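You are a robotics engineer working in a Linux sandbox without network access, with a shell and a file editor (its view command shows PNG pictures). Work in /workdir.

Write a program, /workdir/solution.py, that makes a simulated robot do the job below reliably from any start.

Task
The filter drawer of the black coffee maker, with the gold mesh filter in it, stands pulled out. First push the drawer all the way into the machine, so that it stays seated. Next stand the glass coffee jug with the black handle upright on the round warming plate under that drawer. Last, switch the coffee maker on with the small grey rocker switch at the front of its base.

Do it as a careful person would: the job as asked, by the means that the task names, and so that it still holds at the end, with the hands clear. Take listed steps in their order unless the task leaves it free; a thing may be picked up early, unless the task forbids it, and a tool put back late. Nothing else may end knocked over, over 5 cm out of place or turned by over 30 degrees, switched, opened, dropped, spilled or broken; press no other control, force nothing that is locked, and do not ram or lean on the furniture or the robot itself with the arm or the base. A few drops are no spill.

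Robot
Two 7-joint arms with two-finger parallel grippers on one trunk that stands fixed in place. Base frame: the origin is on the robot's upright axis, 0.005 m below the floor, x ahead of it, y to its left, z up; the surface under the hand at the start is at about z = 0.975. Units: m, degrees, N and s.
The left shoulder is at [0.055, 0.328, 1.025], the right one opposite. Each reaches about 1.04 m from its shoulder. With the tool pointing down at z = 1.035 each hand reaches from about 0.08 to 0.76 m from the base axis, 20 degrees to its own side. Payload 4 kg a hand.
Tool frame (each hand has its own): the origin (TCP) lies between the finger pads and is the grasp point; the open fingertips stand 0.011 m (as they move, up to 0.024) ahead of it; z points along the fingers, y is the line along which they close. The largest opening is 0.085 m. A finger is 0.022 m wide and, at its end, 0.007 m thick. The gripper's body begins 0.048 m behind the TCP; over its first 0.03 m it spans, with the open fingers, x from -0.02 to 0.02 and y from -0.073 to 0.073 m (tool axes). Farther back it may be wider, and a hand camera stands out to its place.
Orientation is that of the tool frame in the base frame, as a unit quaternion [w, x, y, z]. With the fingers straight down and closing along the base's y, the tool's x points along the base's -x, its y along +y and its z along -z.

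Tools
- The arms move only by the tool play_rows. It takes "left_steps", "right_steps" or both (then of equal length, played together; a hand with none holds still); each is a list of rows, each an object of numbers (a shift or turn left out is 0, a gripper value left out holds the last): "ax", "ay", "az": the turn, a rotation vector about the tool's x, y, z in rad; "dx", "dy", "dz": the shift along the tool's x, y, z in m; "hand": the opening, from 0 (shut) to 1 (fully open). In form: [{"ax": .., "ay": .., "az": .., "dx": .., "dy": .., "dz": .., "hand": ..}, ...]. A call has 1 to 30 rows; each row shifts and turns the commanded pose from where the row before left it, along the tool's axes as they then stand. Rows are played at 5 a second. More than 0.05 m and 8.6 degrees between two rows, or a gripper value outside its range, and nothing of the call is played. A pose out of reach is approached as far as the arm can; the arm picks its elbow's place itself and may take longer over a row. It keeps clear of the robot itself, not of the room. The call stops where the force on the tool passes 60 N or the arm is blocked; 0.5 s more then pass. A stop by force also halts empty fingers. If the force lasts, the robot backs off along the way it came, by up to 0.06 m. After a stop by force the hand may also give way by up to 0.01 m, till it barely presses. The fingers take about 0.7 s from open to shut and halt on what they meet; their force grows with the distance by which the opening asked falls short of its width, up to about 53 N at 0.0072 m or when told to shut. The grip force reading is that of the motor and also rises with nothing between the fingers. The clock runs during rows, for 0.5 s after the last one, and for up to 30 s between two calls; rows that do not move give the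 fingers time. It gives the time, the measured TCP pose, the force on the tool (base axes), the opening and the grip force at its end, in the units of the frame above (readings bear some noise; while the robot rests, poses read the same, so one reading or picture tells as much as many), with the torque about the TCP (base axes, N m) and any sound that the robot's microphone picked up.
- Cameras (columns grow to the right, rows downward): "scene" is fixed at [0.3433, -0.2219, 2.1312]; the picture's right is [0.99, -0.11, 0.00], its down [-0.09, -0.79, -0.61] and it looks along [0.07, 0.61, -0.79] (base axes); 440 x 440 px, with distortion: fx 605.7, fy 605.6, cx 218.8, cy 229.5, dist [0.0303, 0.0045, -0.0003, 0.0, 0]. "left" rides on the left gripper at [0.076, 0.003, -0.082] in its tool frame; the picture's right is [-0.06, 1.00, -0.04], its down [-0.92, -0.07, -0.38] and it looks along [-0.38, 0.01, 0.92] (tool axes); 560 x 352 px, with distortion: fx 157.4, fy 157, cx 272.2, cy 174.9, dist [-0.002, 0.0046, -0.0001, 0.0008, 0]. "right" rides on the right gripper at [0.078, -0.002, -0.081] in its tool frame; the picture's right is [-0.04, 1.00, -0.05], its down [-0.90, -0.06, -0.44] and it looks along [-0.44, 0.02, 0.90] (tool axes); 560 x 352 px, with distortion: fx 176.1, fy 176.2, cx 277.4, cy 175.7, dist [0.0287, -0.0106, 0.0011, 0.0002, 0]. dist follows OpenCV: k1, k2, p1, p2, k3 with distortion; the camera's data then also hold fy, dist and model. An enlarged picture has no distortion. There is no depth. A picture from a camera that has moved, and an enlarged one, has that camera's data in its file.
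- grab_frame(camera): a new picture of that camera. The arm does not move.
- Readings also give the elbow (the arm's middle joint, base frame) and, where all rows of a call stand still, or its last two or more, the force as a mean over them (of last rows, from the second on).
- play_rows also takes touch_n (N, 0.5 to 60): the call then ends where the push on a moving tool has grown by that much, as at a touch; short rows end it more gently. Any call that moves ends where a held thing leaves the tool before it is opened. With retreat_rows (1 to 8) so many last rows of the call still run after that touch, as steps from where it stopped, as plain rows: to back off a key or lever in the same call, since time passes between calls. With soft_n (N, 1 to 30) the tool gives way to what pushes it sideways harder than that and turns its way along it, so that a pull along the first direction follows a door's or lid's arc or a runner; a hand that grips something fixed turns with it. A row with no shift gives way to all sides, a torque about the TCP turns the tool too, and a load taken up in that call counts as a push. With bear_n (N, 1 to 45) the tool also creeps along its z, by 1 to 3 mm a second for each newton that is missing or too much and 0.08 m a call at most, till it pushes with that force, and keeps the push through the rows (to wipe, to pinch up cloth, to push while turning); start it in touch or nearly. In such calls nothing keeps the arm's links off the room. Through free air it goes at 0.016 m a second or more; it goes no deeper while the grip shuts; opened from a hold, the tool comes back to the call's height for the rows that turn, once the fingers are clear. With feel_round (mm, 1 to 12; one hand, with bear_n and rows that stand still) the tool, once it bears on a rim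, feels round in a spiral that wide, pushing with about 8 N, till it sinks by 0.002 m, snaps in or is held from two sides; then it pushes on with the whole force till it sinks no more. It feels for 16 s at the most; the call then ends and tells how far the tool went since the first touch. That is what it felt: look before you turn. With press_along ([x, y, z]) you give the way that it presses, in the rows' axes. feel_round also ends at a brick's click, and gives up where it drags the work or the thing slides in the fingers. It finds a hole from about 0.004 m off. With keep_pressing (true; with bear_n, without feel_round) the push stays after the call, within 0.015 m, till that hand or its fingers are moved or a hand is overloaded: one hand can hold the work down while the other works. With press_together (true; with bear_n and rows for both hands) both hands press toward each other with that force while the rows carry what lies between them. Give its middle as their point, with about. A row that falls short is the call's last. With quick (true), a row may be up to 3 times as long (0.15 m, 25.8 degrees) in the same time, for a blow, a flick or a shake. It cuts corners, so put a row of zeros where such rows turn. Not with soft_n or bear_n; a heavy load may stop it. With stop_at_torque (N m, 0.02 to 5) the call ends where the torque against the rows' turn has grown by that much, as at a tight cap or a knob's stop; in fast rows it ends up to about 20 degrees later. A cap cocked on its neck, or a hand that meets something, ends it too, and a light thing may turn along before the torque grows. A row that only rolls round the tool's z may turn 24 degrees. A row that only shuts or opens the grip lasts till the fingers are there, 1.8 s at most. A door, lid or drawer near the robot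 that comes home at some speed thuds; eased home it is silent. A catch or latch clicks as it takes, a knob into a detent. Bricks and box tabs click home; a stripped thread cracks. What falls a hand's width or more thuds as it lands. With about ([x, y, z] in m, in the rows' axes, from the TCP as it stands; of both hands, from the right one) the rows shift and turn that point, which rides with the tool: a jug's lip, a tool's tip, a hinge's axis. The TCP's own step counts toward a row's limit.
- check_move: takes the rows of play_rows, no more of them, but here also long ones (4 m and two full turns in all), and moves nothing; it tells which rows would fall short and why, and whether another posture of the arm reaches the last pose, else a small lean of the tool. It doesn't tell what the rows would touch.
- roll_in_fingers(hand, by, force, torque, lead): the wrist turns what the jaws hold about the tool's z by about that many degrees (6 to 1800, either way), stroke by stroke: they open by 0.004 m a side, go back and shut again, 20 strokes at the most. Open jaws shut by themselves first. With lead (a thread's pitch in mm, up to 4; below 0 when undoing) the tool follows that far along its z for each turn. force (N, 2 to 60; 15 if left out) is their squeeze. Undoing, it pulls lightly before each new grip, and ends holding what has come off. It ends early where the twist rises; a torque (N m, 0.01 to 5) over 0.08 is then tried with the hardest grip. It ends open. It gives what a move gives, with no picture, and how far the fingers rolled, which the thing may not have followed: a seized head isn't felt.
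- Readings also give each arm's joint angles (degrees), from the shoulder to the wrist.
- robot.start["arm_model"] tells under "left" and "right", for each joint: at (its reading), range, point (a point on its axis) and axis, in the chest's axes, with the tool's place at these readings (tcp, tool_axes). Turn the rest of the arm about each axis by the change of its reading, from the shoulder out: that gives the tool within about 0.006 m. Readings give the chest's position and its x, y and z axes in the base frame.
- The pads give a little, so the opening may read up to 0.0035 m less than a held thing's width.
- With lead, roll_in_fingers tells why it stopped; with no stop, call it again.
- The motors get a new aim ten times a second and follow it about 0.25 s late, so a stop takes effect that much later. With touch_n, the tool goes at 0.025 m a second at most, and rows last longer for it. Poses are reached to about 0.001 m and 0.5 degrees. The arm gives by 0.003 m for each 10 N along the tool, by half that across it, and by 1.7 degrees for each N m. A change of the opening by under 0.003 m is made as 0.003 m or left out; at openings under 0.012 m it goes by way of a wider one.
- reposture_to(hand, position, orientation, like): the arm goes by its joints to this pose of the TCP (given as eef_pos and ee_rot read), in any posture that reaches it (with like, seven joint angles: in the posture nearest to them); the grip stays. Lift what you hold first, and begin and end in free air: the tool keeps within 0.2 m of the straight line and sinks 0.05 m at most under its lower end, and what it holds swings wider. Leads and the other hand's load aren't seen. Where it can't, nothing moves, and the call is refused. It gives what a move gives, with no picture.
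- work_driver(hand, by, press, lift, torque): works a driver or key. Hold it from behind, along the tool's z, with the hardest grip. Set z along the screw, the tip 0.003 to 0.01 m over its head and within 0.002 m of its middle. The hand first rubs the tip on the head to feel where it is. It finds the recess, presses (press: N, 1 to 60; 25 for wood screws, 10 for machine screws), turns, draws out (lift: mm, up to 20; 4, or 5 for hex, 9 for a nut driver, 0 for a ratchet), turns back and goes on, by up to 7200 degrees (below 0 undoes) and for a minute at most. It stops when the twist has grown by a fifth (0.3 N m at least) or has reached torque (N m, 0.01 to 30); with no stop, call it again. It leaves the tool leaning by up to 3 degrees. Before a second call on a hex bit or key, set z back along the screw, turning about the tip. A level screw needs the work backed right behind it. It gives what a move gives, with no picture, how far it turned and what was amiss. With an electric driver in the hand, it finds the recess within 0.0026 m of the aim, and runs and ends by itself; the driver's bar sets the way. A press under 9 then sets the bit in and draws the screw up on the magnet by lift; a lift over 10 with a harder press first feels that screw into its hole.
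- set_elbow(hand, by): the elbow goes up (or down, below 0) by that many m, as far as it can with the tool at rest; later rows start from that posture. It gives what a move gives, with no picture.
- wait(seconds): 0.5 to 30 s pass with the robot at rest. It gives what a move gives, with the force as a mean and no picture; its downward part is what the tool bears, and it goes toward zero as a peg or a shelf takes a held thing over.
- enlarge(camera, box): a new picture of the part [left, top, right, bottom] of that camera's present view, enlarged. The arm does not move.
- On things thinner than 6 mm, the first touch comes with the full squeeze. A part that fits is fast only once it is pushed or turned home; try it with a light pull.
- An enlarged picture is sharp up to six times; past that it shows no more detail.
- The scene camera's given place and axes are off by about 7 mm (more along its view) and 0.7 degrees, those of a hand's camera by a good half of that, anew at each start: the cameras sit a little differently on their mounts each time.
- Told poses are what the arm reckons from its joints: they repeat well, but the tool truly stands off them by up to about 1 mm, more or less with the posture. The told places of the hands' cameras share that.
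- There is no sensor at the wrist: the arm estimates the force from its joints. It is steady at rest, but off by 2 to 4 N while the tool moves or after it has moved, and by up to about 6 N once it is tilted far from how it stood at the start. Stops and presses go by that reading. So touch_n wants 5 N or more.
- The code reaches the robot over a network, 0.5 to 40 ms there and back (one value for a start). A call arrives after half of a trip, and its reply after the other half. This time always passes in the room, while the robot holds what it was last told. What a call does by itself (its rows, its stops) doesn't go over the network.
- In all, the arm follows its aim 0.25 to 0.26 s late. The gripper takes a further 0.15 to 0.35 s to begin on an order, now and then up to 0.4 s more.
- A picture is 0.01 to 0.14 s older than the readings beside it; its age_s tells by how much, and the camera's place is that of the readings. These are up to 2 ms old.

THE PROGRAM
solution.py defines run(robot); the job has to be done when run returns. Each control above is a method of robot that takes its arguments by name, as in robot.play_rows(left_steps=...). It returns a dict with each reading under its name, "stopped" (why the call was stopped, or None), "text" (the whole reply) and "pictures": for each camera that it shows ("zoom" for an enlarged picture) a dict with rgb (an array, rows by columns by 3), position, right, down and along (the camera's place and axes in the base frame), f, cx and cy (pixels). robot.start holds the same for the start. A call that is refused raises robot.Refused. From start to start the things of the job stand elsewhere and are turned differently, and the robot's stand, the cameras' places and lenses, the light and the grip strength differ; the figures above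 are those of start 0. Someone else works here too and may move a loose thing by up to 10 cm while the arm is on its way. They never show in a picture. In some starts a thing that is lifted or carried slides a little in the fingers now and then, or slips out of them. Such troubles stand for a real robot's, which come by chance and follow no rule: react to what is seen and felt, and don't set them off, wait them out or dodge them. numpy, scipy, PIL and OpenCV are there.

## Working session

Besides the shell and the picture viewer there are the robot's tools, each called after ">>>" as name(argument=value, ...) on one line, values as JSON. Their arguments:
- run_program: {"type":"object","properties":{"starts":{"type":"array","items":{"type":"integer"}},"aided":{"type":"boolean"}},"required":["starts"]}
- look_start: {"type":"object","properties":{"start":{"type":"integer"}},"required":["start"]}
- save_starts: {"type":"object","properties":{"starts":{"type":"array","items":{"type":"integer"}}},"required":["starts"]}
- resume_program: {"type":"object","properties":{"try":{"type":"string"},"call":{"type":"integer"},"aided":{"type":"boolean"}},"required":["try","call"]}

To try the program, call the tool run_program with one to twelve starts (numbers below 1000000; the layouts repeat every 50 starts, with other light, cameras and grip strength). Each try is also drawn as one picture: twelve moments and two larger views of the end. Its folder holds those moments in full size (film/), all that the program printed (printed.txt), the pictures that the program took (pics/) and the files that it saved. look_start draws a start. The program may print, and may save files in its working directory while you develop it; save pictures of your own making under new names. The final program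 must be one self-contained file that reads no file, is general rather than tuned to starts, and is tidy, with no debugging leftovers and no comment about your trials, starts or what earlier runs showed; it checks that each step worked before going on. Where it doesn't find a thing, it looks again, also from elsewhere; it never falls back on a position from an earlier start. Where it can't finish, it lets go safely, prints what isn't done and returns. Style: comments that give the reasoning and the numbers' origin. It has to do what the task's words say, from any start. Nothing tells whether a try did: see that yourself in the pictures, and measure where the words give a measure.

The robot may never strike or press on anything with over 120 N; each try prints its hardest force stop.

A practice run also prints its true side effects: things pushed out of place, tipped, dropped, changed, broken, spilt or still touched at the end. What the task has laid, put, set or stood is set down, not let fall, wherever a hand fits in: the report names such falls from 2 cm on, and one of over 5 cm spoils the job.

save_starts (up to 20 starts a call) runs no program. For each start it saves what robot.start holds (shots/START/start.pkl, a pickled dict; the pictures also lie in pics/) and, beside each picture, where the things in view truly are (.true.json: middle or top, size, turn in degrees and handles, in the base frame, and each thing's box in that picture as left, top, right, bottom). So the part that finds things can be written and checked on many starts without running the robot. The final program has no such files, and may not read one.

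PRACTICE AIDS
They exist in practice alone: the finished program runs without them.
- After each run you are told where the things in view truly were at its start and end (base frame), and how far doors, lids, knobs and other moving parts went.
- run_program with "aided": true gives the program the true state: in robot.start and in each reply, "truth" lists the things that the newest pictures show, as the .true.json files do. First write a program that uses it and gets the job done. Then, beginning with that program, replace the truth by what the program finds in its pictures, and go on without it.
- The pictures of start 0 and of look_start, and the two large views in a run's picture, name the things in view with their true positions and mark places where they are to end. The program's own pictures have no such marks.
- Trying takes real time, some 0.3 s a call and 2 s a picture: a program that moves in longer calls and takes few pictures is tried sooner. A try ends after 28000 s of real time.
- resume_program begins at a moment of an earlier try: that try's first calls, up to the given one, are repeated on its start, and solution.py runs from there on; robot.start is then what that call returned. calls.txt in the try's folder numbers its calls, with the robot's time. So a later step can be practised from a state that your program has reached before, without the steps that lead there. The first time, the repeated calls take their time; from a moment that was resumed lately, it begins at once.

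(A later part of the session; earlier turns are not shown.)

```bash
cd /workdir && wc -l src/*.py dev/*.py && cat src/p0_head.py src/p1_geom.py
```

```text
    68 src/p0_head.py
   128 src/p1_geom.py
   292 src/p2_arm.py
   458 src/p3_sight.py
   479 src/p4_job.py
   125 dev/aided_scene.py
    72 dev/ba.py
    68 dev/base0.py
    25 dev/exp_null.py
    37 dev/exp_tau.py
    64 dev/fake.py
    33 dev/kin0.py
    16 dev/lg.py
    44 dev/logger.py
     9 dev/lv.py
    17 dev/null0.py
    43 dev/null1.py
    17 dev/ortho.py
    52 dev/pv.py
    13 dev/sheet.py
    28 dev/t_fit.py
    11 dev/t_guess.py
    19 dev/t_jug.py
    17 dev/t_machine.py
    10 dev/t_search.py
    21 dev/t_survey.py
    19 dev/tab.py
     8 dev/tr.py
    38 dev/why.py
  2231 total
"""Shut the coffee maker's filter drawer, stand the jug on the plate, switch on.

One hand does the whole job. Its camera finds the machine and the jug by
fitting simple solid models to their outlines (Scene), every move is first
played through on a model of the arm (Routes), and every step is checked by
sight before the next one begins (Job).

A pose is [x, y, z, yaw, bank, tilt] in m and degrees: turns about z, then the
new x, then the new y. The things' shapes were measured in rectified close-up
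pictures. They are given at nominal size; the actual scale is fitted.
"""
import copy
import itertools
from types import SimpleNamespace

import cv2
import numpy as np
from scipy.linalg import null_space
from scipy.ndimage import grey_dilation, map_coordinates
from scipy.spatial import ConvexHull
from scipy.spatial.distance import cdist
from scipy.spatial.transform import Rotation

# The machine's frame: origin on the counter under the middle of the warming
# plate, x into the machine, y to the left. Boxes are (low corner, high corner).
BASE = ((-0.0875, -0.159, 0.001), (0.15, 0.0815, 0.0405))
COLUMN = ((0.086, -0.159, 0.035), (0.15, 0.082, 0.34))
TANK = ((-0.0676, -0.155, 0.041), (0.0724, -0.0906, 0.244))
HOUSING = ((-0.073, -0.083, 0.23), (0.14, 0.082, 0.334))    # round the drawer
SHOULDER = ((-0.074, -0.159, 0.279), (0.14, -0.07, 0.334))  # over the tank
LID = ((-0.0785, -0.159, 0.326), (0.15, 0.0815, 0.3595))
DRAWER_FRONT = ((-0.082, -0.0695, 0.2296), (-0.073, 0.0695, 0.3216))
TRAY = ((-0.076, -0.066, 0.229), (0.06, 0.066, 0.27))
PULL = ((-0.113, -0.034, 0.2725), (-0.102, 0.034, 0.2835))  # the drawer's bar handle
PLATE_Z = 0.043
DRAWER_TRAVEL = 0.133
COUNTER_HEIGHT = 0.975  # grows and shrinks with the whole workplace
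ROCKER_PIVOT = (-0.094, 0.0, 0.022)
ROCKER_SPOT = (-0.1015, 0.0, 0.027)  # where it is pressed: 3.5 mm under its top edge

# The kitchen corner round the machine, as zones to keep out of.
CABINET = ((-0.105, -2.0, 0.40), (1.0, 1.0, 2.0))
KITCHEN = (
    ((-2.0, 0.12, -1.0), (1.0, 1.0, 2.0)),       # side wall
    ((-0.445, -2.0, -1.0), (1.0, 1.0, 0.0)),     # counter
    CABINET,
    ((-0.15, -2.0, 0.40), (1.0, -0.2, 2.0)),     # its handles
    ((-0.42, -2.0, 0.0), (1.0, -0.16, 0.06)),    # drying mat and baking sheets
    ((-0.37, -0.45, 0.0), (-0.09, -0.18, 0.17)),  # pot lid on them
    ((-0.03, -2.0, 0.0), (1.0, -0.16, 0.40)),    # ornaments at the back
    ((-0.26, -2.0, 0.0), (1.0, -0.66, 0.28)),    # glasses and dish rack
)
# Until the machine is found (base frame): all beside the robot's shoulders, and all
# that may stand on a counter at about z = 0.975.
UNSEEN = (((-1.0, 0.47, 0.0), (2.0, 2.0, 3.0)), ((-1.0, -2.0, 0.0), (2.0, -0.47, 3.0)),
          ((0.2, -2.0, 0.0), (2.0, 2.0, 1.15)))
# Where the jug may stand, and how high it reaches, as long as it isn't found.
JUG_ZONE = ((-0.52, -0.25, 0.0), (0.08, 0.12, 0.15))

# The jug's frame: origin in the middle of its foot, x toward the handle.
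JUG_HEIGHT = 0.149
RIM_RADIUS = 0.0485  # to the middle of its wall, which is 0.0075 thick
BELLY = ((0.053, 0.0), (0.06, 0.01), (0.067, 0.025), (0.0667, 0.065), (0.0594, 0.095), (0.051, 0.127))
COLLAR = ((0.0528, 0.1245), (0.0521, JUG_HEIGHT))
HANDLE = ((0.05, 0.0, 0.138), (0.092, 0.0, 0.133), (0.1035, 0.0, 0.123), (0.1043, 0.0, 0.0445))
HANDLE_RADIUS = 0.007

FULL_OPENING = 0.085


class GiveUp(Exception):
    """The job can't go on; the text says why."""


def wrap(degrees):
    return (np.asarray(degrees) + 180.0) % 360.0 - 180.0


def unit(vectors):
    return vectors / np.linalg.norm(vectors, axis=-1, keepdims=True)


def rotation(pose):
    return Rotation.from_euler('ZXY', np.asarray(pose, float)[..., 3:], degrees=True)


def pose_of(position, turn):
    return np.concatenate([position, turn.as_euler('ZXY', degrees=True)], -1)


def tool_pose(position, yaw, pitch):
    """The fingers point to `yaw` and `pitch` below the level, the camera under them."""
    return np.r_[position, yaw, 0.0, 90.0 + pitch]


def place(frame, points):
    """Points that are given in the frame of a pose, seen from outside it."""
    return np.asarray(points) @ rotation(frame).as_matrix().T + frame[:3]


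def compose(frame, pose):
    return pose_of(place(frame, pose[:3]), rotation(frame) * rotation(pose))


def inverse(pose):
    back = rotation(pose).inv()
    return pose_of(-back.apply(pose[:3]), back)


def shifted(pose, shift):
    return np.r_[pose[:3] + shift, pose[3:]]


def raised(pose, height, slant=0.0):
    """The tool at least that high; with a slant it also draws back as it rises."""
    fingers = rotation(pose).apply((0.0, 0.0, slant))
    return shifted(pose, max(height - pose[2], 0.0) * np.r_[-fingers[:2], 1.0])


def backed(pose, distance):
    """The tool drawn back along its fingers."""
    return np.r_[place(pose, (0.0, 0.0, -distance)), pose[3:]]


def difference(goal, start):
    """The change from pose to pose: the shift, and the turn as a rotation vector."""
    turn = (rotation(goal) * rotation(start).inv()).as_rotvec(degrees=True)
    return np.concatenate([goal[..., :3] - start[..., :3], turn], -1)


def changed(pose, change):
    turn = Rotation.from_rotvec(change[..., 3:], degrees=True)
    return pose_of(pose[..., :3] + change[..., :3], turn * rotation(pose))


def extent(change, metres, degrees):
    """How many steps of that length and turn a change of pose is worth."""
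    return np.maximum(np.linalg.norm(change[..., :3], axis=-1) / metres,
                      np.linalg.norm(change[..., 3:], axis=-1) / degrees)


def with_radii(centres, radii):
    """Balls: (x, y, z, radius)."""
    return np.concatenate([centres, np.broadcast_to(radii, centres.shape[:-1])[..., None]], -1)


def beads(start, end, radius, count):
    return with_radii(np.linspace(start, end, count), radius)


def ring(radius, height, count):
    angles = np.linspace(0.0, 2.0 * np.pi, count, endpoint=False)
    return np.c_[radius * np.cos(angles), radius * np.sin(angles), np.full(count, height)]


def box_gaps(balls, boxes):
    """The distance of each ball from each box; below 0 where they overlap."""
    beyond = [np.maximum(boxes[:, 0, i] - balls[..., i, None], balls[..., i, None] - boxes[:, 1, i])
              for i in range(3)]
    outside = np.sqrt(sum(np.maximum(b, 0.0) ** 2 for b in beyond))
    return outside + np.minimum(np.maximum.reduce(beyond), 0.0) - balls[..., 3:]


def ball_gaps(balls, others):
    apart = cdist(balls[..., :3].reshape(-1, 3), others[:, :3])
    return apart.reshape(*balls.shape[:-1], -1) - balls[..., 3:] - others[:, 3]


def tip_reach(opening):
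    """How far the fingertips stand ahead of the TCP: they swing on 57.5 mm links."""
    return np.sqrt(0.0575 ** 2 - (opening / 2 - 0.0057) ** 2) - 0.033


def hand_balls(opening):
    """The hand as balls in the tool frame: those of the fingertips, and the rest."""
    tip, tips = tip_reach(opening), []
    rest = [beads((0, 0, -0.088), (0, 0, -0.15), 0.04, 3),                     # body
            beads((0, 0, -0.19), (0, 0, -0.27), 0.05, 3),                      # wrist
            beads((0.055, 0, -0.11), (0.082, 0, -0.102), 0.028, 2),            # camera
            beads((0.06, -0.025, -0.155), (0.06, 0.025, -0.155), 0.028, 2),    # wrist module
            beads((-0.036, 0, -0.095), (-0.036, 0, -0.11), 0.025, 2)]          # plug
    for side in (-1, 1):
        pad, knuckle = side * (opening / 2 + 0.004), side * (opening / 2 + 0.012)
        tips += [beads((x, pad, tip - 0.004), (x, pad, tip - 0.028), 0.006, 3)
                 for x in (-0.006, 0.006)]
        rest.append(beads((0, knuckle, tip - 0.054), (0, side * 0.05, -0.078), 0.021, 3))
    return np.concatenate(tips), np.concatenate(rest)


def jug_balls(scale):
    """The jug as balls in its own frame; the foot, which touches down, is left out."""
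    return scale * np.r_[with_radii(ring(0.032, 0.045, 8), 0.036),
                         with_radii(ring(0.03, 0.09, 6), 0.032),
                         with_radii(ring(0.045, 0.141, 16), 0.009),
                         beads(HANDLE[0], HANDLE[1], 0.008, 4),
                         beads(HANDLE[2], HANDLE[3], 0.008, 7)]
```

```bash
cd /workdir && cat src/p2_arm.py
```

```text
class Arm:
    """One arm: its readings, its moves and a model of its joints."""

    def __init__(self, robot, side):
        self.robot, self.side, self.reply = robot, side, robot.start
        model, chest = robot.start['arm_model'][side], np.array(robot.start['chest position'])
        self.rest, self.limits = np.radians(model['at']), np.radians(model['range']).T
        self.points, self.axes = np.array(model['point']) + chest, unit(np.array(model['axis']))
        self.tcp, self.tool_axes = np.array(model['tcp']) + chest, np.array(model['tool_axes']).T
        self.lens = robot.start['pictures'][side]
        self.camera = place(inverse(self.pose), self.lens['position'])
        self.camera_axes = rotation(self.pose).inv().apply(
            [self.lens[name] for name in ('right', 'down', 'along')])
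        self.refused = np.zeros((0, 7))  # postures that the robot would not swing into

    def read(self, name):
        return np.array(self.reply[f'{self.side}_{name}'], float)

    @property
    def pose(self):
        return pose_of(self.read('eef_pos'), Rotation.from_quat(np.roll(self.read('ee_rot'), -1)))

    @property
    def joints(self):
        return np.radians(self.read('joint angles'))

    @property
    def opening(self):
        return float(self.read('gripper_width'))

    def rows(self, poses, metres, degrees):
        """Rows, none longer than that, that lead from here through the poses."""
        track = [self.pose]
        for goal in poses:
            start = track[-1]
            change = difference(goal, start)
            count = int(np.ceil(extent(change, metres, degrees) - 1e-6))
            track += [changed(start, change * (i + 1) / count) for i in range(count)]
        rows = []
        for start, goal in zip(track, track[1:]):
            step = compose(inverse(start), goal)
            values = np.r_[step[:3], rotation(step).as_rotvec()].tolist()
            rows.append(dict(zip(('dx', 'dy', 'dz', 'ax', 'ay', 'az'), values)))
        return rows

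    def play(self, rows, **options):
        """Play the rows, 30 to a call; False if something stopped them."""
        for first in range(0, len(rows), 30):
            steps = {f'{self.side}_steps': rows[first:first + 30]}
            self.reply = self.robot.play_rows(**steps, **options)
            if self.reply['stopped']:
                return False
        return True

    def move(self, *poses, speed=0.15, **options):
        """Go through the poses; a row lasts 0.2 s and may turn by 8.6 degrees."""
        return self.play(self.rows(poses, 0.2 * speed, 7.5), **options)

    def reposture(self, pose, joints):
        try:
            self.reply = self.robot.reposture_to(
                hand=self.side, position=pose[:3].tolist(), like=np.degrees(joints).tolist(),
                orientation=np.roll(rotation(pose).as_quat(), 1).tolist())
            if not self.reply['stopped']:
                return True
        except self.robot.Refused:
            pass
        self.refused = np.r_[self.refused, [joints]]
        return False

    def nudge(self, shift, **options):
        return self.move(shifted(self.pose, shift), **options)

    def grip(self, opening):
        """Drive the fingers to that opening; the still rows cover their lag."""
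        if abs(opening - self.opening) > 0.002:
            self.play([{'hand': opening / FULL_OPENING}] * 3)

    def reaches(self, poses):
        """Ask the robot itself, which also knows where its own body is."""
        rows = self.rows(poses, 0.3, 60.0)[:30]
        return not rows or 'fall short' not in self.robot.check_move(
            **{f'{self.side}_steps': rows})['text']

    def forward(self, joints):
        """For each row of joint angles: the TCP, the tool's axes, the joints' points and axes."""
        turn, shift = np.tile(np.eye(3), (len(joints), 1, 1)), np.zeros((len(joints), 3))
        points, axes = [], []
        for point, axis, angles in zip(self.points, self.axes, (joints - self.rest).T):
            points.append(turn @ point + shift)
            axes.append(turn @ axis)
            turn = turn @ Rotation.from_rotvec(np.outer(angles, axis)).as_matrix()
            shift = points[-1] - turn @ point
        return turn @ self.tcp + shift, turn @ self.tool_axes, np.stack(points, 1), np.stack(axes, 1)

    def strayed(self, joints):
        """Whether the elbow is 2 cm or more from where those joint angles would put it."""
        elbows = self.forward(np.array([joints, self.joints]))[2][:, 3]
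        return np.linalg.norm(elbows[1] - elbows[0]) > 0.02

    def follow(self, joints, poses, limited=True):
        """Follow a small step as the robot does, with the least motion of the joints.

        Gives the new joint angles, and whether each pose was reached.
        """
        wanted, limits = rotation(poses).as_matrix(), self.limits if limited else (-9.0, 9.0)
        for _ in range(4):
            tcp, turn, points, axes = self.forward(joints)
            error = np.c_[poses[:, :3] - tcp, 0.5 * np.cross(turn, wanted, axis=1).sum(2)]
            effect = np.concatenate([np.cross(axes, tcp[:, None] - points), axes], 2)
            for _ in range(2):  # the second time without the joints that are at a stop
                square = effect.transpose(0, 2, 1) @ effect + 2e-4 * np.eye(6)
                change = (effect @ np.linalg.solve(square, error[..., None]))[..., 0]
                moved = np.clip(joints + np.clip(change, -0.4, 0.4), *limits)
                effect[moved == joints] = 0.0
            joints = moved
        return joints, np.linalg.norm(error * (1, 1, 1, 0.2, 0.2, 0.2), axis=1) < 0.002

    def solve(self, joints, poses):
        """Postures for these poses near the given ones, and whether each is a real one."""
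        _, turn, _, axes = self.forward(joints)
        twist = (rotation(poses) * Rotation.from_matrix(turn).inv()).as_rotvec()
        joints = joints + np.outer((twist * axes[:, 6]).sum(1), np.eye(7)[6])  # the last joint first
        for _ in range(5):
            joints, reached = self.follow(joints, poses, limited=False)
        joints = np.radians(wrap(np.degrees(joints)))
        inside = (joints > self.limits[0] + 0.05) & (joints < self.limits[1] - 0.05)
        return joints, reached & inside.all(1)

    def balls(self, joints, riders):
        """For each row of joint angles: the balls that ride on the tool, then the links.

        The robot picks the elbow's place itself, so the links swell by up to 4 cm toward it.
        """
        tcp, turn, points, _ = self.forward(joints)
        shoulder, elbow, wrist = points[:, 1], points[:, 3], points[:, 5]
        centres = np.concatenate([riders[:, :3] @ turn.transpose(0, 2, 1) + tcp[:, None],
                                  np.linspace(wrist, elbow, 6, axis=1),
                                  np.linspace(elbow, shoulder, 6, axis=1)[:, 1:4]], 1)
        radii = np.r_[riders[:, 3], 0.075, 0.065, 0.07, 0.075, 0.085, 0.11, 0.09, 0.08, 0.07]
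        return np.dstack([centres, np.broadcast_to(radii, centres.shape[:2])])


class Routes:
    """Ways for the hand, played through on the model leg by leg.

    A way is a namespace of the choices that make it up, its poses, its cost and
    the joint angles at its end. Ways that leave the arm's reach or come too
    near to anything drop out.
    """
    LEAST_GAP = 0.003  # about what sight and the arm may be off together
    EASY_GAP = 0.025   # anything nearer than this makes a way cost more
    # Postures to search from: the forearm ahead, the upper arm leaning to either side or not.
    SEEDS = [np.radians((turn, lean, turn, 85, -lean * turn / 90, 90, 0))
             for turn, leans in ((-90, (12, 24, 36)), (90, (12, 24, 36)), (0, (20,)))
             for lean in np.r_[leans, np.negative(leans)]]

    def __init__(self, arm, idle_arm, scene):
        self.arm, self.scene, self.obstacles = arm, scene, scene.obstacles(scene.drawer)
        self.idle = idle_arm.balls(idle_arm.joints[None], hand_balls(FULL_OPENING)[1])[0]
        self.ways = [SimpleNamespace(poses=[arm.pose], joints=arm.joints, cost=0.0,
                                     swing=None, arrival=(None, None))]

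    def keep(self, count):
        self.ways = sorted(self.ways, key=lambda way: way.cost)[:count]
        return self

    def branch(self, name, options, cost=lambda option: 0.0):
        """New routes in which every way is split into one for each option."""
        routes = copy.copy(self)
        routes.ways = [SimpleNamespace(**{**vars(way), name: option, 'cost': way.cost + cost(option)})
                       for way in self.ways for option in options]
        return routes

    def gaps(self, balls, with_jug):
        others = np.r_[self.idle, self.scene.jug_obstacle()] if with_jug else self.idle
        gaps = [box_gaps(with_radii(place(inverse(frame), balls[..., :3]), balls[..., 3]), boxes)
                for frame, boxes in self.obstacles]
        return np.concatenate([*gaps, ball_gaps(balls, others)], -1)

    def gauge(self, balls_now, with_jug):
        """A measure of the least gap round each set of balls. What is near now may stay as near."""
        allowance = np.maximum(0.0, 2 * self.LEAST_GAP - self.gaps(balls_now, with_jug))
        return lambda balls: (self.gaps(balls, with_jug) + allowance).min((1, 2))

    def arm_gauge(self, opening, with_tips=True, with_jug=True):
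        hand, hand_now = (np.concatenate(hand_balls(width)[0 if with_tips else 1:])
                          for width in (opening, self.arm.opening))
        gauge = self.gauge(self.arm.balls(self.arm.joints[None], hand_now), with_jug)
        return lambda joints: gauge(self.arm.balls(joints, hand))

    def add_leg(self, goals, joints, steps, advance):
        """Step all ways to their goals. advance(which ways, how far along) gives their gaps."""
        gap, effort = np.full(len(goals), self.EASY_GAP), np.zeros(len(goals))
        for step in range(1, int(steps.max()) + 1):
            going = np.flatnonzero((steps >= step) & (gap >= self.LEAST_GAP))
            if len(going):
                gap[going] = np.minimum(gap[going], advance(going, step / steps[going, None]))
                # Near a joint's stop or with the wrist straight the arm is hard to foresee.
                at_stop = np.abs(joints[going, None] - self.arm.limits).min((1, 2)) < 0.05
                effort[going] += 1 + 10 * (at_stop | (np.abs(joints[going, 5]) < 0.35))
        costs = 0.03 * effort + 2.0 * (1.0 - gap / self.EASY_GAP) ** 2
        for way, goal, end, cost in zip(self.ways, goals, joints, costs):
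            way.poses, way.joints, way.cost = way.poses + [goal], end, way.cost + cost
        self.ways = list(itertools.compress(self.ways, gap >= self.LEAST_GAP))
        return self

    def extend(self, goal, opening, touching=False, carrying=False):
        """Add a straight leg to the pose goal(way).

        While touching, the fingertips may meet things; while carrying, the jug
        rides along as way.grasp holds it.
        """
        if not self.ways:
            return self
        goals = np.array([goal(way) for way in self.ways])
        start = np.array([way.poses[-1] for way in self.ways])
        joints = np.array([way.joints for way in self.ways])
        change = difference(goals, start)
        arm_gap = self.arm_gauge(opening, not (touching or carrying), not carrying)
        if carrying:
            jug, jug_gap = jug_balls(self.scene.scale), self.gauge(self.scene.jug_obstacle(), False)
            load = np.array([place(way.grasp.jug, jug[:, :3]) for way in self.ways])

        def advance(going, part):
            poses = changed(start[going], part * change[going])
            joints[going], reached = self.arm.follow(joints[going], poses)
            bent = np.abs(joints[going, 5]) > 0.12  # a straight wrist may whirl round
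            gap = np.where(reached & bent, arm_gap(joints[going]), 0.0)
            if carrying:
                centres = load[going] @ rotation(poses).inv().as_matrix() + poses[:, None, :3]
                gap = np.minimum(gap, jug_gap(with_radii(centres, jug[:, 3])))
            return gap

        return self.add_leg(goals, joints, np.ceil(extent(change, 0.025, 8.0) - 1e-6), advance)

    def swing(self, goal, opening, imagined=False):
        """Add a leg to goal(way) that goes by the joints, into any posture there.

        An imagined one only tells which postures there are.
        """
        routes = self.branch('seed', self.SEEDS)
        if routes.ways:
            ends, real = self.arm.solve(np.array([way.seed for way in routes.ways]),
                                        np.array([goal(way) for way in routes.ways]))
            real &= (cdist(ends, self.arm.refused) > 0.4).all(1)
            routes.ways, ends = list(itertools.compress(routes.ways, real)), ends[real]
        if not routes.ways:
            return routes
        start = ends if imagined else np.array([way.joints for way in routes.ways])
        for way, end in zip(routes.ways, ends):
            way.swing = len(way.poses), end
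            way.cost += 0.0 if imagined else end[1] ** 2  # an upright upper arm has the most room
        arm_gap, change = self.arm_gauge(opening), ends - start
        return routes.add_leg([goal(way) for way in routes.ways], ends,
                              np.ceil(np.abs(change).max(1) / np.radians(12)),
                              lambda going, part: arm_gap(start[going] + part * change[going]))

    def approach(self, goal, opening):
        """Lead from here to goal(way): straight, over the top, or by way of a place above
        the counter that has room to swing the elbow and to wind the wrist afresh.
        """
        scene, here = self.scene, self.arm.pose
        level = scene.point(0, 0, JUG_HEIGHT)[2] + 0.08

        # The hand rises and sinks not at all, plumb, or slanting along its fingers.
        rises = ((0.0, 0.0), (level, 0.0), (level, 1.0))
        routes = self.branch('rise', rises).extend(lambda way: raised(here, *way.rise), opening)
        for x, y in ((-0.3, -0.06), (-0.42, -0.17)):
            hub = np.r_[scene.point(x, y, 0)[:2], level]
            leads = copy.copy(self).keep(1).branch('rise', rises)
            leads.extend(lambda way: raised(here, *way.rise), opening)
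            leads = leads.branch('hub', [tool_pose(hub, here[3] + turn, pitch)
                                         for turn in (-40, 0, 40) for pitch in (90, 70)])
            for lead in leads.extend(lambda way: way.hub, opening).keep(1).ways:
                swung = self.branch('poses', [lead.poses], lambda poses: lead.cost + 0.5)
                swung = swung.branch('joints', [lead.joints])
                swung = swung.swing(lambda way: tool_pose(hub, goal(way)[3], 90), opening)
                routes.ways += swung.branch('rise', rises[1:]).ways
        routes.extend(lambda way: raised(goal(way), *way.rise), opening).extend(goal, opening)
        for way in routes.ways:
            way.arrival = len(way.poses), way.joints
        return routes

    def best(self):
        """The cheapest way whose beginning the robot agrees to, or None."""
        for way in self.keep(25).ways:
            if self.arm.reaches(way.poses[1:way.swing[0] if way.swing else None]):
                return way
        return None
```

```bash
cd /workdir && cat src/p3_sight.py
```

```text
def solid(points, rounding=0.0, shades=(-1, 0)):
    """A convex body round the points.

    Its shades tell how it looks before the room and before other bodies:
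    -1 darker, 1 lighter, 0 either way.
    """
    if rounding:
        grid = np.array(list(itertools.product((-1, -0.42, 0, 0.42, 1), repeat=3)))
        ball = rounding * unit(grid[np.abs(grid).max(1) == 1])
        points = (np.asarray(points)[:, None] + ball).reshape(-1, 3)
    hull = ConvexHull(points)
    return SimpleNamespace(corners=hull.points[hull.vertices], shades=shades,
                           faces=np.unique(hull.equations.round(6), axis=0))


def corners(box, margin=0.0):
    return np.array(list(itertools.product(*(np.array(box) + ((-margin,), (margin,))).T)))


def block(box, rounding=0.0, shades=(-1, 0)):
    return solid(corners(box, -rounding), rounding, shades)


def lathed(*profile):
    return np.concatenate([ring(radius, height, 48) for radius, height in profile])


def outline(body, eye, spacing):
    """Points on the body's outline, that many radians apart for the eye, and their normals."""
    rays = unit(body.corners - eye)
    middle = unit(rays.mean(0))
    flat = rays @ null_space([middle]) / np.maximum(rays @ middle, 0.05)[:, None]
    loop = ConvexHull(flat).vertices
    loop = np.r_[loop, loop[0]]
    arc = np.r_[0.0, np.cumsum(np.linalg.norm(np.diff(rays[loop], axis=0), axis=1))]
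    at = np.arange(spacing / 2, arc[-1], spacing)
    points = np.stack([np.interp(at, arc, values) for values in body.corners[loop].T], 1)
    normals = unit(np.cross(rays[loop[:-1]], rays[loop[1:]]))[np.searchsorted(arc, at) - 1]
    return points, normals * -np.sign(normals @ middle)[:, None]


def ray_entries(body, eye, points):
    """Where the rays from the eye enter the body: 1 is at the points, inf is nowhere."""
    height = body.faces[:, :3] @ eye + body.faces[:, 3]
    slope = (points - eye) @ body.faces[:, :3].T + 1e-12
    crossing = -height / slope
    entry = np.where(slope < 0, crossing, 0.0).max(1)
    return np.where(entry < np.where(slope > 0, crossing, np.inf).min(1), entry, np.inf)


BODIES = {
    'machine': [
        block(BASE, 0.011), block(COLUMN, 0.011), block(TANK, 0.007), block(LID, 0.0135),
        block(HOUSING), block(SHOULDER),
        solid(lathed((0.0614, 0.0412), (0.0614, 0.0414)), shades=(-1, -1)),  # warming plate
        *(solid(lathed((0.003, 0), (0.003, 0.0002))[:, ::-1] + (-0.0904, y, 0.0214), shades=(-1, 1))
          for y in (-0.0386, -0.0534))],                                     # lamps
    'drawer': [block(DRAWER_FRONT, 0.004), block(PULL, 0.0054), block(TRAY)],
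    'rocker': [block(((-0.0054, -0.0117, -0.0115), (0.0037, 0.0117, 0.0105)), 0.0026, (-1, 1)),
               block(((-0.0051, -0.0116, -0.011), (-0.0049, 0.0116, 0.0107)), shades=(0, 0))],
    'jug': [solid(lathed(*BELLY), shades=(0, 0)), solid(lathed(*COLLAR)),
            solid(lathed((RIM_RADIUS, JUG_HEIGHT), (RIM_RADIUS, JUG_HEIGHT + 0.0005)), shades=(0, 0))],
    'handle': [solid(HANDLE[i:i + 2], 0.0067) for i in range(3)],
    # The open fingers' pads: their black rubber, and the light metal side next to it.
    'pads': [solid(corners(box) * (1, side, 1), shades=(shade, shade)) for side in (-1, 1)
             for box, shade in ((((-0.0101, 0.0423, -0.026), (0.01, 0.0447, 0.0097)), -1),
                                (((0.01, 0.0447, -0.026), (0.0101, 0.05, 0.0097)), 1))],
}
MACHINE_PARTS, JUG_PARTS = ('machine', 'drawer', 'rocker'), ('jug', 'handle')


class Picture:
    """An enlarged picture of the hand's camera that just holds the points, or all its view."""

    def __init__(self, arm, points=None):
        size = np.array(arm.lens['rgb'].shape[1::-1])
        low, part = np.zeros(2), 1.0
        if points is not None:
            seen = (place(inverse(arm.pose), points) - arm.camera) @ arm.camera_axes.T
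            pixels = np.clip(self.pixels(arm.lens, seen), 0, size)
            part = np.clip(1.1 * (np.ptp(pixels, axis=0) / size).max(), 1 / 6, 1)
            low = np.clip((pixels.min(0) + pixels.max(0) - part * size) / 2, 0, size - part * size)
        box = np.r_[low, low + part * size].astype(int).tolist()
        self.data = arm.robot.enlarge(camera=arm.side, box=box)['pictures']['zoom']
        self.side, self.hand, self.opening = arm.side, arm.pose, arm.opening
        axes = Rotation.from_matrix([self.data[name] for name in ('right', 'down', 'along')])
        self.camera = pose_of(self.data['position'], axes.inv())
        grey = cv2.GaussianBlur(self.data['rgb'].mean(2, dtype=np.float32), (0, 0), 0.8)
        # Ratios of brightness don't depend on the light; the offset keeps down the grain.
        self.level = np.log(grey + 0.15 * np.percentile(grey, 90))

    @staticmethod
    def pixels(lens, seen):
        return lens['f'] * seen[..., :2] / np.maximum(seen[..., 2:], 0.005) + (lens['cx'], lens['cy'])

    def without_hand(self):
        """The brightness levels, blanked where the gripper is in the picture."""
        level, half, tip = self.level.copy(), self.opening / 2, tip_reach(self.opening)
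        finger = np.r_[corners(((-0.011, half, tip), (0.011, half + 0.008, tip)), 0.002),
                       corners(((-0.02, half, tip - 0.05), (0.02, half + 0.03, tip - 0.045)), 0.002)]
        links = np.r_[finger[8:], corners(((-0.02, 0.008, -0.095), (0.02, 0.065, -0.095)))]
        body = corners(((-0.036, -0.04, -0.1), (0.036, 0.04, -0.07)))
        to_camera = compose(inverse(self.camera), self.hand)
        for piece in (finger, finger * (1, -1, 1), links, links * (1, -1, 1), body):
            pixels = self.pixels(self.data, place(to_camera, piece)).astype(np.int32)
            cv2.fillConvexPoly(level, cv2.convexHull(pixels), np.nan)
        return level

    def sample(self, level, seen):
        """The levels at points of the camera's frame; NaN where they aren't in view."""
        pixels = self.pixels(self.data, seen)
        return map_coordinates(level, (pixels[..., 1], pixels[..., 0]), order=1, cval=np.nan)


class Estimate:
    """All that is unknown as one vector with its covariance, refined picture by picture."""
    SLOTS = {'left': slice(0, 6), 'right': slice(6, 12),  # how the cameras are off their told poses
             'machine': slice(12, 18), 'scale': 18, 'drawer': 19, 'rocker': 20,
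             'jug': slice(21, 27)}                        # its height counts from the counter
    STEPS = np.r_[np.tile([1e-5] * 3 + [1e-3] * 3, 3), 1e-4, 1e-5, 1e-2, [1e-5] * 3, [1e-3] * 3]
    OFFSETS = np.arange(-45, 46)  # the steps across an outline at which its edge is sought

    def __init__(self):
        self.values, self.covariance = np.zeros(27), np.zeros((27, 27))
        for side in ('left', 'right'):
            self.assume(side, 0.0, (0.003, 0.003, 0.006, 0.3, 0.3, 0.3))

    def __getitem__(self, name):
        return self.values[self.SLOTS[name]].copy()

    def assume(self, name, value, spread):
        """Take it to be about that; with a spread, forget what was known of it."""
        slot = self.SLOTS[name]
        self.values[slot] = value
        if spread is not None:
            self.covariance[slot], self.covariance[:, slot] = 0.0, 0.0
            self.loosen(name, spread)

    def loosen(self, name, spread):
        """Allow that it has changed by about that much; a matrix holds one such change a row."""
        changes = np.zeros((6, len(self.values)))
        if np.ndim(spread):
            changes[:, self.SLOTS[name]] = spread if np.ndim(spread) == 2 else np.diag(spread)
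        else:
            changes[0, self.SLOTS[name]] = spread
        self.covariance += changes.T @ changes

    def pose(self, part):
        scale = self['scale']
        machine = shifted(self['machine'], (0, 0, COUNTER_HEIGHT * scale))
        if part in JUG_PARTS:
            return shifted(self['jug'], (0, 0, machine[2]))
        if part == 'drawer':
            return np.r_[place(machine, (-scale * self['drawer'], 0, 0)), machine[3:]]
        if part == 'rocker':
            return np.r_[place(machine, scale * np.array(ROCKER_PIVOT)), machine[3], 0, self['rocker']]
        return machine

    def bounds(self, parts, margin=0.015):
        """Points round the parts, that far out."""
        return np.concatenate([place(self.pose(part), self['scale'] * body.corners) + margin * step
                               for part in parts for body in BODIES[part]
                               for step in np.r_[np.eye(3), -np.eye(3)]])

    def frame(self, part, picture):
        """The matrix and the shift that take a part's points into the camera's frame."""
        pose, scale = (picture.hand, 1.0) if part == 'pads' else (self.pose(part), self['scale'])
        pose = compose(inverse(compose(picture.camera, self[picture.side])), pose)
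        return scale * rotation(pose).as_matrix(), pose[:3]

    def marks(self, picture, parts, spacing=6.0, beyond_view=False):
        """The visible outlines of the parts as marks so many pixels apart, in the camera's frame."""
        frames = {part: self.frame(part, picture) for part in parts}
        found = []
        for part, (matrix, shift) in frames.items():
            eye = np.linalg.solve(matrix, -shift)
            for index, body in enumerate(BODIES[part]):
                points, normals = outline(body, eye, spacing / picture.data['f'])
                found.append((points @ matrix.T + shift, unit(normals @ matrix.T),
                              *(np.repeat([value], len(points), 0) for value in (body.shades, part, index))))
        columns = [np.concatenate(column) for column in zip(*found)]
        level = picture.level if 'pads' in parts else picture.without_hand()
        in_view = np.isfinite(picture.sample(level, columns[0])) | beyond_view
        points, normals, shades, names, bodies = (column[in_view] for column in columns)
        entries = np.full(len(points), np.inf)
        for part, (matrix, shift) in frames.items():
            back = np.linalg.inv(matrix)
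            beside = (points + 0.0004 * normals - shift) @ back.T
            for body in BODIES[part]:
                entries = np.minimum(entries, ray_entries(body, back @ -shift, beside))
            if part == 'machine':  # from above, the wall cabinet hides the back of the lid
                entries[ray_entries(block(CABINET), back @ -shift, beside) < 1] = 0.0
        shades, shown = np.where(np.isinf(entries), *shades.T), entries > 1
        return SimpleNamespace(points=points[shown], normals=normals[shown], shades=shades[shown],
                               parts=names[shown], bodies=bodies[shown], level=level,
                               outermost=np.isinf(entries[shown]),
                               pixel=np.linalg.norm(points[shown], axis=1) / picture.data['f'])

    def slopes(self, picture, marks):
        """How far each mark moves along its normal with each of the unknowns."""
        slopes = np.zeros((len(marks.points), len(self.values)))
        for part in set(marks.parts):
            own, (matrix, shift) = marks.parts == part, self.frame(part, picture)
            local = (marks.points[own] - shift) @ np.linalg.inv(matrix).T
            for i in np.flatnonzero(self.covariance.diagonal()):
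                self.values[i] += self.STEPS[i]
                matrix, shift = self.frame(part, picture)
                self.values[i] -= self.STEPS[i]
                moves = local @ matrix.T + shift - marks.points[own]
                slopes[own, i] = (moves * marks.normals[own]).sum(1) / self.STEPS[i]
        return slopes

    def edges(self, picture, marks, steps):
        """For each mark, at steps of that length across it: how much like its edge it looks there."""
        across = marks.points[:, None] + (marks.normals * steps[:, None])[:, None] * self.OFFSETS[:, None]
        rise = np.nan_to_num(np.gradient(picture.sample(marks.level, across), axis=1))
        return np.where(marks.shades[:, None] * rise > 0, 0.0, rise ** 2)

    def align(self, picture, parts):
        """Of all that the doubt allows, take what lays the most marks on edges."""
        marks = self.marks(picture, parts)
        variances, directions = np.linalg.eigh(self.covariance)
        root = directions * np.sqrt(np.maximum(variances, 0.0))
        moves = self.slopes(picture, marks) @ root
        steps = np.maximum(marks.pixel, np.linalg.norm(moves, axis=1) / 12)
        edges = self.edges(picture, marks, steps)
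        merit = edges / (edges + 0.04 ** 2) * np.where(marks.shades, 1.0, 0.5)[:, None]
        # Only those few directions of the doubt are searched that show in this picture.
        patterns, sizes, turns = np.linalg.svd(moves / steps[:, None], full_matrices=False)
        shows = (np.abs(patterns * sizes) > 1.5).any(0)
        random = np.random.default_rng(0)
        guesses = 1.3 * random.normal(size=(3000, shows.sum()))
        for slack in (4, 3, 3, 2, 2, 1.5, 1.5, 1, 1):
            blunt = grey_dilation(merit, structure=[-(np.arange(-8, 9) / (2 * slack)) ** 2])
            at = np.rint(guesses @ (patterns * sizes)[:, shows].T).astype(int) - self.OFFSETS[0]
            scores = blunt[np.arange(len(blunt)), np.clip(at, 0, len(self.OFFSETS) - 1)].sum(1)
            best = guesses[np.argsort((guesses ** 2).sum(1) - scores)[:150]]
            a, b, c = random.choice(best, (3, 1500))
            guesses = np.r_[best, a + random.random((1500, 1)) * (b - c)]
        self.values += root @ turns[shows].T @ best[0]

    def fit(self, picture, parts):
        """Draw the parts' outlines onto the picture's edges; the marks tell which ones met an edge."""
        prior = self.values.copy()
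        self.align(picture, parts)
        for breadth in (1.5, 1.0):
            marks, start = self.marks(picture, parts), self.values.copy()
            slopes = self.slopes(picture, marks) / marks.pixel[:, None]
            edges, window = self.edges(picture, marks, marks.pixel), breadth * (1.5 + 0.0004 / marks.pixel)
            for _ in range(10):
                at = slopes @ (self.values - start)
                pull = edges * np.exp(-0.5 * ((self.OFFSETS - at[:, None]) / window[:, None]) ** 2) + 1e-12
                strength = pull.sum(1)
                goal = pull @ self.OFFSETS / strength
                scatter = pull @ self.OFFSETS ** 2 / strength - goal ** 2
                trust = strength ** 2 / (strength ** 2 + (0.001 * window) ** 2)
                trust /= 1 + ((goal - at) / (0.6 * window)) ** 4
                # Neighbouring marks err alike, so only every tenth counts as a reading.
                weights = 0.1 * trust / (scatter + 0.3 + (0.0004 / marks.pixel) ** 2)
                information = slopes.T * weights @ slopes
                covariance = np.linalg.solve(np.eye(len(prior)) + self.covariance @ information,
                                             self.covariance)
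                self.values = prior + covariance @ (slopes.T * weights @ (goal - slopes @ (prior - start)))
        self.covariance = covariance
        nearest = np.where(np.abs(self.OFFSETS - at[:, None]) < 0.7 * window[:, None], edges, 0.0)
        marks.met = nearest.max(1) / (nearest.max(1) + 0.03 ** 2)
        self.fitted = marks
        return self

    def share(self, parts):
        """How well the parts' outlines met edges in the last fit, from 0 to 1; a few marks prove little."""
        met = self.fitted.met[np.isin(self.fitted.parts, parts)]
        return met.sum() / (len(met) + 2)

    def evidence(self, parts):
        """How many more of the parts' marks met an edge than would by chance."""
        return (self.fitted.met[np.isin(self.fitted.parts, parts)] - 0.45).sum()

    def assuming(self, guess):
        """A copy in which the guess, {name: (value, spread)}, replaces what was known."""
        estimate = copy.copy(self)
        estimate.values, estimate.covariance = self.values.copy(), self.covariance.copy()
        for name, (value, spread) in guess.items():
            estimate.assume(name, value, spread)
        return estimate

    def contrast(self, picture, parts, places, reach):
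        """With the parts at each place: how much more the brightness changes across their outline than along it."""
        marks = self.marks(picture, parts, 0.025 * picture.data['f'], beyond_view=True)
        matrix, shift = self.frame(parts[0], picture)
        steps = reach * np.array([marks.normals, unit(np.cross(marks.normals, marks.points))])
        probes = (marks.points + np.array([steps, -steps]) - shift).reshape(-1, 3) @ np.linalg.inv(matrix).T
        turns = Rotation.from_euler('z', -places[:, 3], degrees=True).as_matrix()
        points = probes @ (turns * places[:, 4, None, None]) + places[:, None, :3]
        seen = place(inverse(compose(picture.camera, self[picture.side])), points)
        change = np.subtract(*np.split(picture.sample(marks.level, seen), 2, axis=1))
        across, along = np.split(np.tanh(np.abs(change) / (40 * reach)), 2, axis=1)
        return np.nansum(across - along, 1) / (len(marks.points) + 5)

    def search(self, picture, parts, places, guess, reach, count):
        """The guesses for the most likely few of the places (x, y, z, yaw, scale)."""
        # Places that are seen from about the same side share one outline.
        back = Rotation.from_euler('z', -places[:, 3], degrees=True)
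        aspects = np.rint(7 * unit(back.apply(picture.camera[:3] - places[:, :3]))) @ (400, 20, 1)
        scores = np.zeros(len(places))
        for aspect in set(aspects):
            alike = np.flatnonzero(aspects == aspect)
            typical = self.assuming(guess(*places[alike[len(alike) // 2]]))
            scores[alike] = typical.contrast(picture, parts, places[alike], reach)
        places, guesses = places[np.argsort(-scores)], []
        while len(guesses) < count and len(places):
            guesses.append(guess(*places[0]))
            places = places[(np.abs(places - places[0]) > (0.03, 0.03, 0.02, 10, 1)).any(1)]
        return guesses


class Scene:
    """What is known of the machine and the jug, and the looks that keep it up to date."""
    FOUND = 0.68  # share of an outline on edges: about 0.85 where it belongs, 0.5 by chance

    def __init__(self):
        self.estimate = Estimate()
        self.estimate.assume('drawer', 0.92 * DRAWER_TRAVEL, 0.01)  # it "stands pulled out"
        self.kitchen = None  # the machine's pose before it was touched
        self.jug_known = False

    machine = property(lambda self: self.estimate.pose('machine'))
    jug = property(lambda self: self.estimate.pose('jug'))
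    yaw = property(lambda self: self.machine[3])
    inward = property(lambda self: rotation(self.machine).apply((1, 0, 0)))
    scale = property(lambda self: self.estimate['scale'])
    drawer = property(lambda self: self.estimate['drawer'])
    rocker = property(lambda self: self.estimate['rocker'])
    parts = property(lambda self: MACHINE_PARTS + JUG_PARTS * self.jug_known)

    def point(self, *local):
        return place(self.machine, self.scale * np.array(local, float))

    def local(self, point):
        return place(inverse(self.machine), point) / self.scale

    def obstacles(self, drawer):
        """Pairs of a frame and the boxes in it, with the drawer that far open."""
        if self.kitchen is None:
            return [(np.zeros(6), np.array(UNSEEN))]
        out = np.array(((drawer, 0, 0), (0, 0, 0)))
        machine = [BASE, COLUMN, TANK, HOUSING, SHOULDER, LID, DRAWER_FRONT - out, PULL - out]
        kitchen = KITCHEN if self.jug_known else (*KITCHEN, JUG_ZONE)
        return [(self.machine, self.scale * np.array(machine)),
                (self.kitchen, self.scale * np.array(kitchen))]

    def jug_obstacle(self):
        if not self.jug_known:
            return np.zeros((0, 4))
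        balls = jug_balls(self.scale)
        return with_radii(place(self.jug, balls[:, :3]), balls[:, 3])

    def expect_jug(self, pose, spread=(0.006, 0.006, 0.002, 6, 0, 0)):
        self.estimate.assume('jug', shifted(pose, (0, 0, -self.machine[2])), spread)

    def fits(self, picture, parts, guesses, judged):
        """A fit from each guess; the first is the one that suits the judged parts best."""
        fits = [self.estimate.assuming(guess).fit(picture, parts) for guess in guesses]
        return sorted(fits, key=lambda fit: -fit.evidence(judged))

    def accept(self, fit, *checks):
        """Take the fit over if it lays each of those groups of parts on edges."""
        good = all(fit.share(parts) > self.FOUND for parts in checks)
        if good:
            self.estimate = fit
        return good

    def see_pads(self, arm):
        """The open fingers' pads are a known target that shows how the camera sits on its mount."""
        pads = np.concatenate([body.corners for body in BODIES['pads']])
        self.estimate.fit(Picture(arm, place(arm.pose, 1.3 * pads)), ['pads'])

    def find_machine(self, arm):
        """Search all of the counter that the robot can reach, in any kitchen's size."""
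        def guess(x, y, z, yaw, scale, doubt=0.02):
            return {'machine': ((x, y, 0, yaw, 0, 0), (doubt, doubt, 0.007, 250 * doubt, 0, 0)),
                    'scale': (scale, doubt), 'drawer': (self.drawer, 0.01)}

        grid = itertools.product(np.arange(0.55, 1.1, 0.025), np.arange(-0.7, 0.7, 0.016),
                                 range(-50, 51, 10), np.arange(0.85, 1.08, 0.02))
        places = np.array([(x, y, COUNTER_HEIGHT * scale, yaw, scale) for x, y, yaw, scale in grid])
        picture = Picture(arm)
        guesses = self.estimate.search(picture, MACHINE_PARTS, places, guess, 0.009, 20)
        fits = self.fits(picture, MACHINE_PARTS, guesses, MACHINE_PARTS)
        # The whole view tells the direction; distance and yaw take an enlarged one.
        picture = Picture(arm, fits[0].bounds(MACHINE_PARTS, 0.04))
        fits = self.fits(picture, MACHINE_PARTS, guesses, MACHINE_PARTS)
        for doubt in (0.02, 0.012, 0.007):
            guesses = [guess(*fit['machine'][:4] + (0, 0, 0, turn * doubt), fit['scale'], doubt)
                       for fit in fits[:3] for turn in (-400, 0, 400)]
            fits = self.fits(picture, MACHINE_PARTS, guesses, MACHINE_PARTS)
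        return self.accept(fits[0], MACHINE_PARTS) and self.see_machine(arm)

    def machine_guesses(self, doubt):
        """From three yaws, since the tank's edges are easily taken for the column's."""
        self.estimate.loosen('machine', (doubt, doubt, 0.0005, 1.5, 0, 0))
        return [{'machine': (self.estimate['machine'] + (0, 0, 0, turn, 0, 0), None)} for turn in (-3, 0, 3)]

    def see_machine(self, arm, doubt=0.002):
        """See how far the drawer is open, and where the machine is, which may be that far off."""
        picture = Picture(arm, self.estimate.assuming({'drawer': (DRAWER_TRAVEL, 0)}).bounds(MACHINE_PARTS))
        guesses = [{**guess, 'drawer': (opening, 0.008)} for guess in self.machine_guesses(doubt)
                   for opening in np.linspace(0, DRAWER_TRAVEL, 9)]
        if not self.accept(self.fits(picture, self.parts, guesses, MACHINE_PARTS)[0], ['machine'], ['drawer']):
            return False
        self.estimate.loosen('drawer', 0.002)
        head = np.r_[self.estimate.bounds(['drawer']), self.point(*corners(LID)[:4])]
        for points in (self.point(*corners(BASE, 0.015)), head):
            self.estimate.fit(Picture(arm, points), self.parts)
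        return True

    def find_jug(self, arm):
        """Search the counter before the machine for the jug's body, then all round it for the handle."""
        def guess(x, y, z, heading, turn):
            return {'jug': ((x, y, z, heading, 0, 0), (0.006, 0.006, 0.001, turn, 0, 0))}

        spots = self.point(*itertools.product(np.arange(-0.5, -0.13, 0.004), np.arange(-0.2, 0.09, 0.004), [0]))
        places, picture = np.c_[spots, np.tile((0, self.scale), (len(spots), 1))], Picture(arm)
        guesses = self.estimate.search(picture, ['jug'], places, lambda x, y, *_: guess(x, y, 0, 0, 0), 0.003, 8)
        guesses.append(guess(*self.machine[:2], self.scale * PLATE_Z, 0, 0))
        self.dbg = guesses, self.fits(picture, (*MACHINE_PARTS, 'jug'), guesses, ['jug'])
        body = self.dbg[1][0]
        picture = Picture(arm, np.r_[body.bounds(['jug']), place(body.pose('jug'), ring(0.11, 0.13, 12))])
        guesses = [guess(*body['jug'][:3], heading, 7) for heading in range(0, 360, 18)]
        fit = self.fits(picture, MACHINE_PARTS + JUG_PARTS, guesses, JUG_PARTS)[0]
        self.jug_known = self.accept(fit, ['jug'], ['handle'])
        return self.jug_known

    def see_jug(self, arm):
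        """Look for the jug where it is expected."""
        picture = Picture(arm, self.estimate.bounds(JUG_PARTS))
        return self.accept(self.estimate.assuming({}).fit(picture, self.parts), ['jug'], JUG_PARTS)

    def see_held_jug(self, arm, hold):
        """Between the pads the jug mostly slides along them and pivots about the closing line."""
        jug = compose(arm.pose, inverse(hold))
        slips = [compose(compose(arm.pose, slip), inverse(hold)) - jug
                 for slip in np.diag((0.003, 0.001, 0.003, 2, 2, 5))]
        self.expect_jug(jug, wrap(slips))
        return self.see_jug(arm)

    def see_switch(self, arm, doubt=0.002):
        """See where the base is, which may be that far off, and how the rocker stands."""
        picture = Picture(arm, self.point(*corners(((-0.1, -0.16, 0), (0, 0.08, 0.045)), 0.015)))
        self.estimate.assume('rocker', 0, 10)
        fits = self.fits(picture, self.parts, self.machine_guesses(doubt), MACHINE_PARTS)
        if not self.accept(fits[0], MACHINE_PARTS):
            return False
        picture = Picture(arm, self.point(*corners(((-0.105, -0.065, -0.005), (-0.085, 0.025, 0.048)))))
        guesses = [{'rocker': (angle, 6)} for angle in (-12, 0, 12)]
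        return self.accept(self.fits(picture, self.parts, guesses, ['rocker'])[0], ['rocker'])
```

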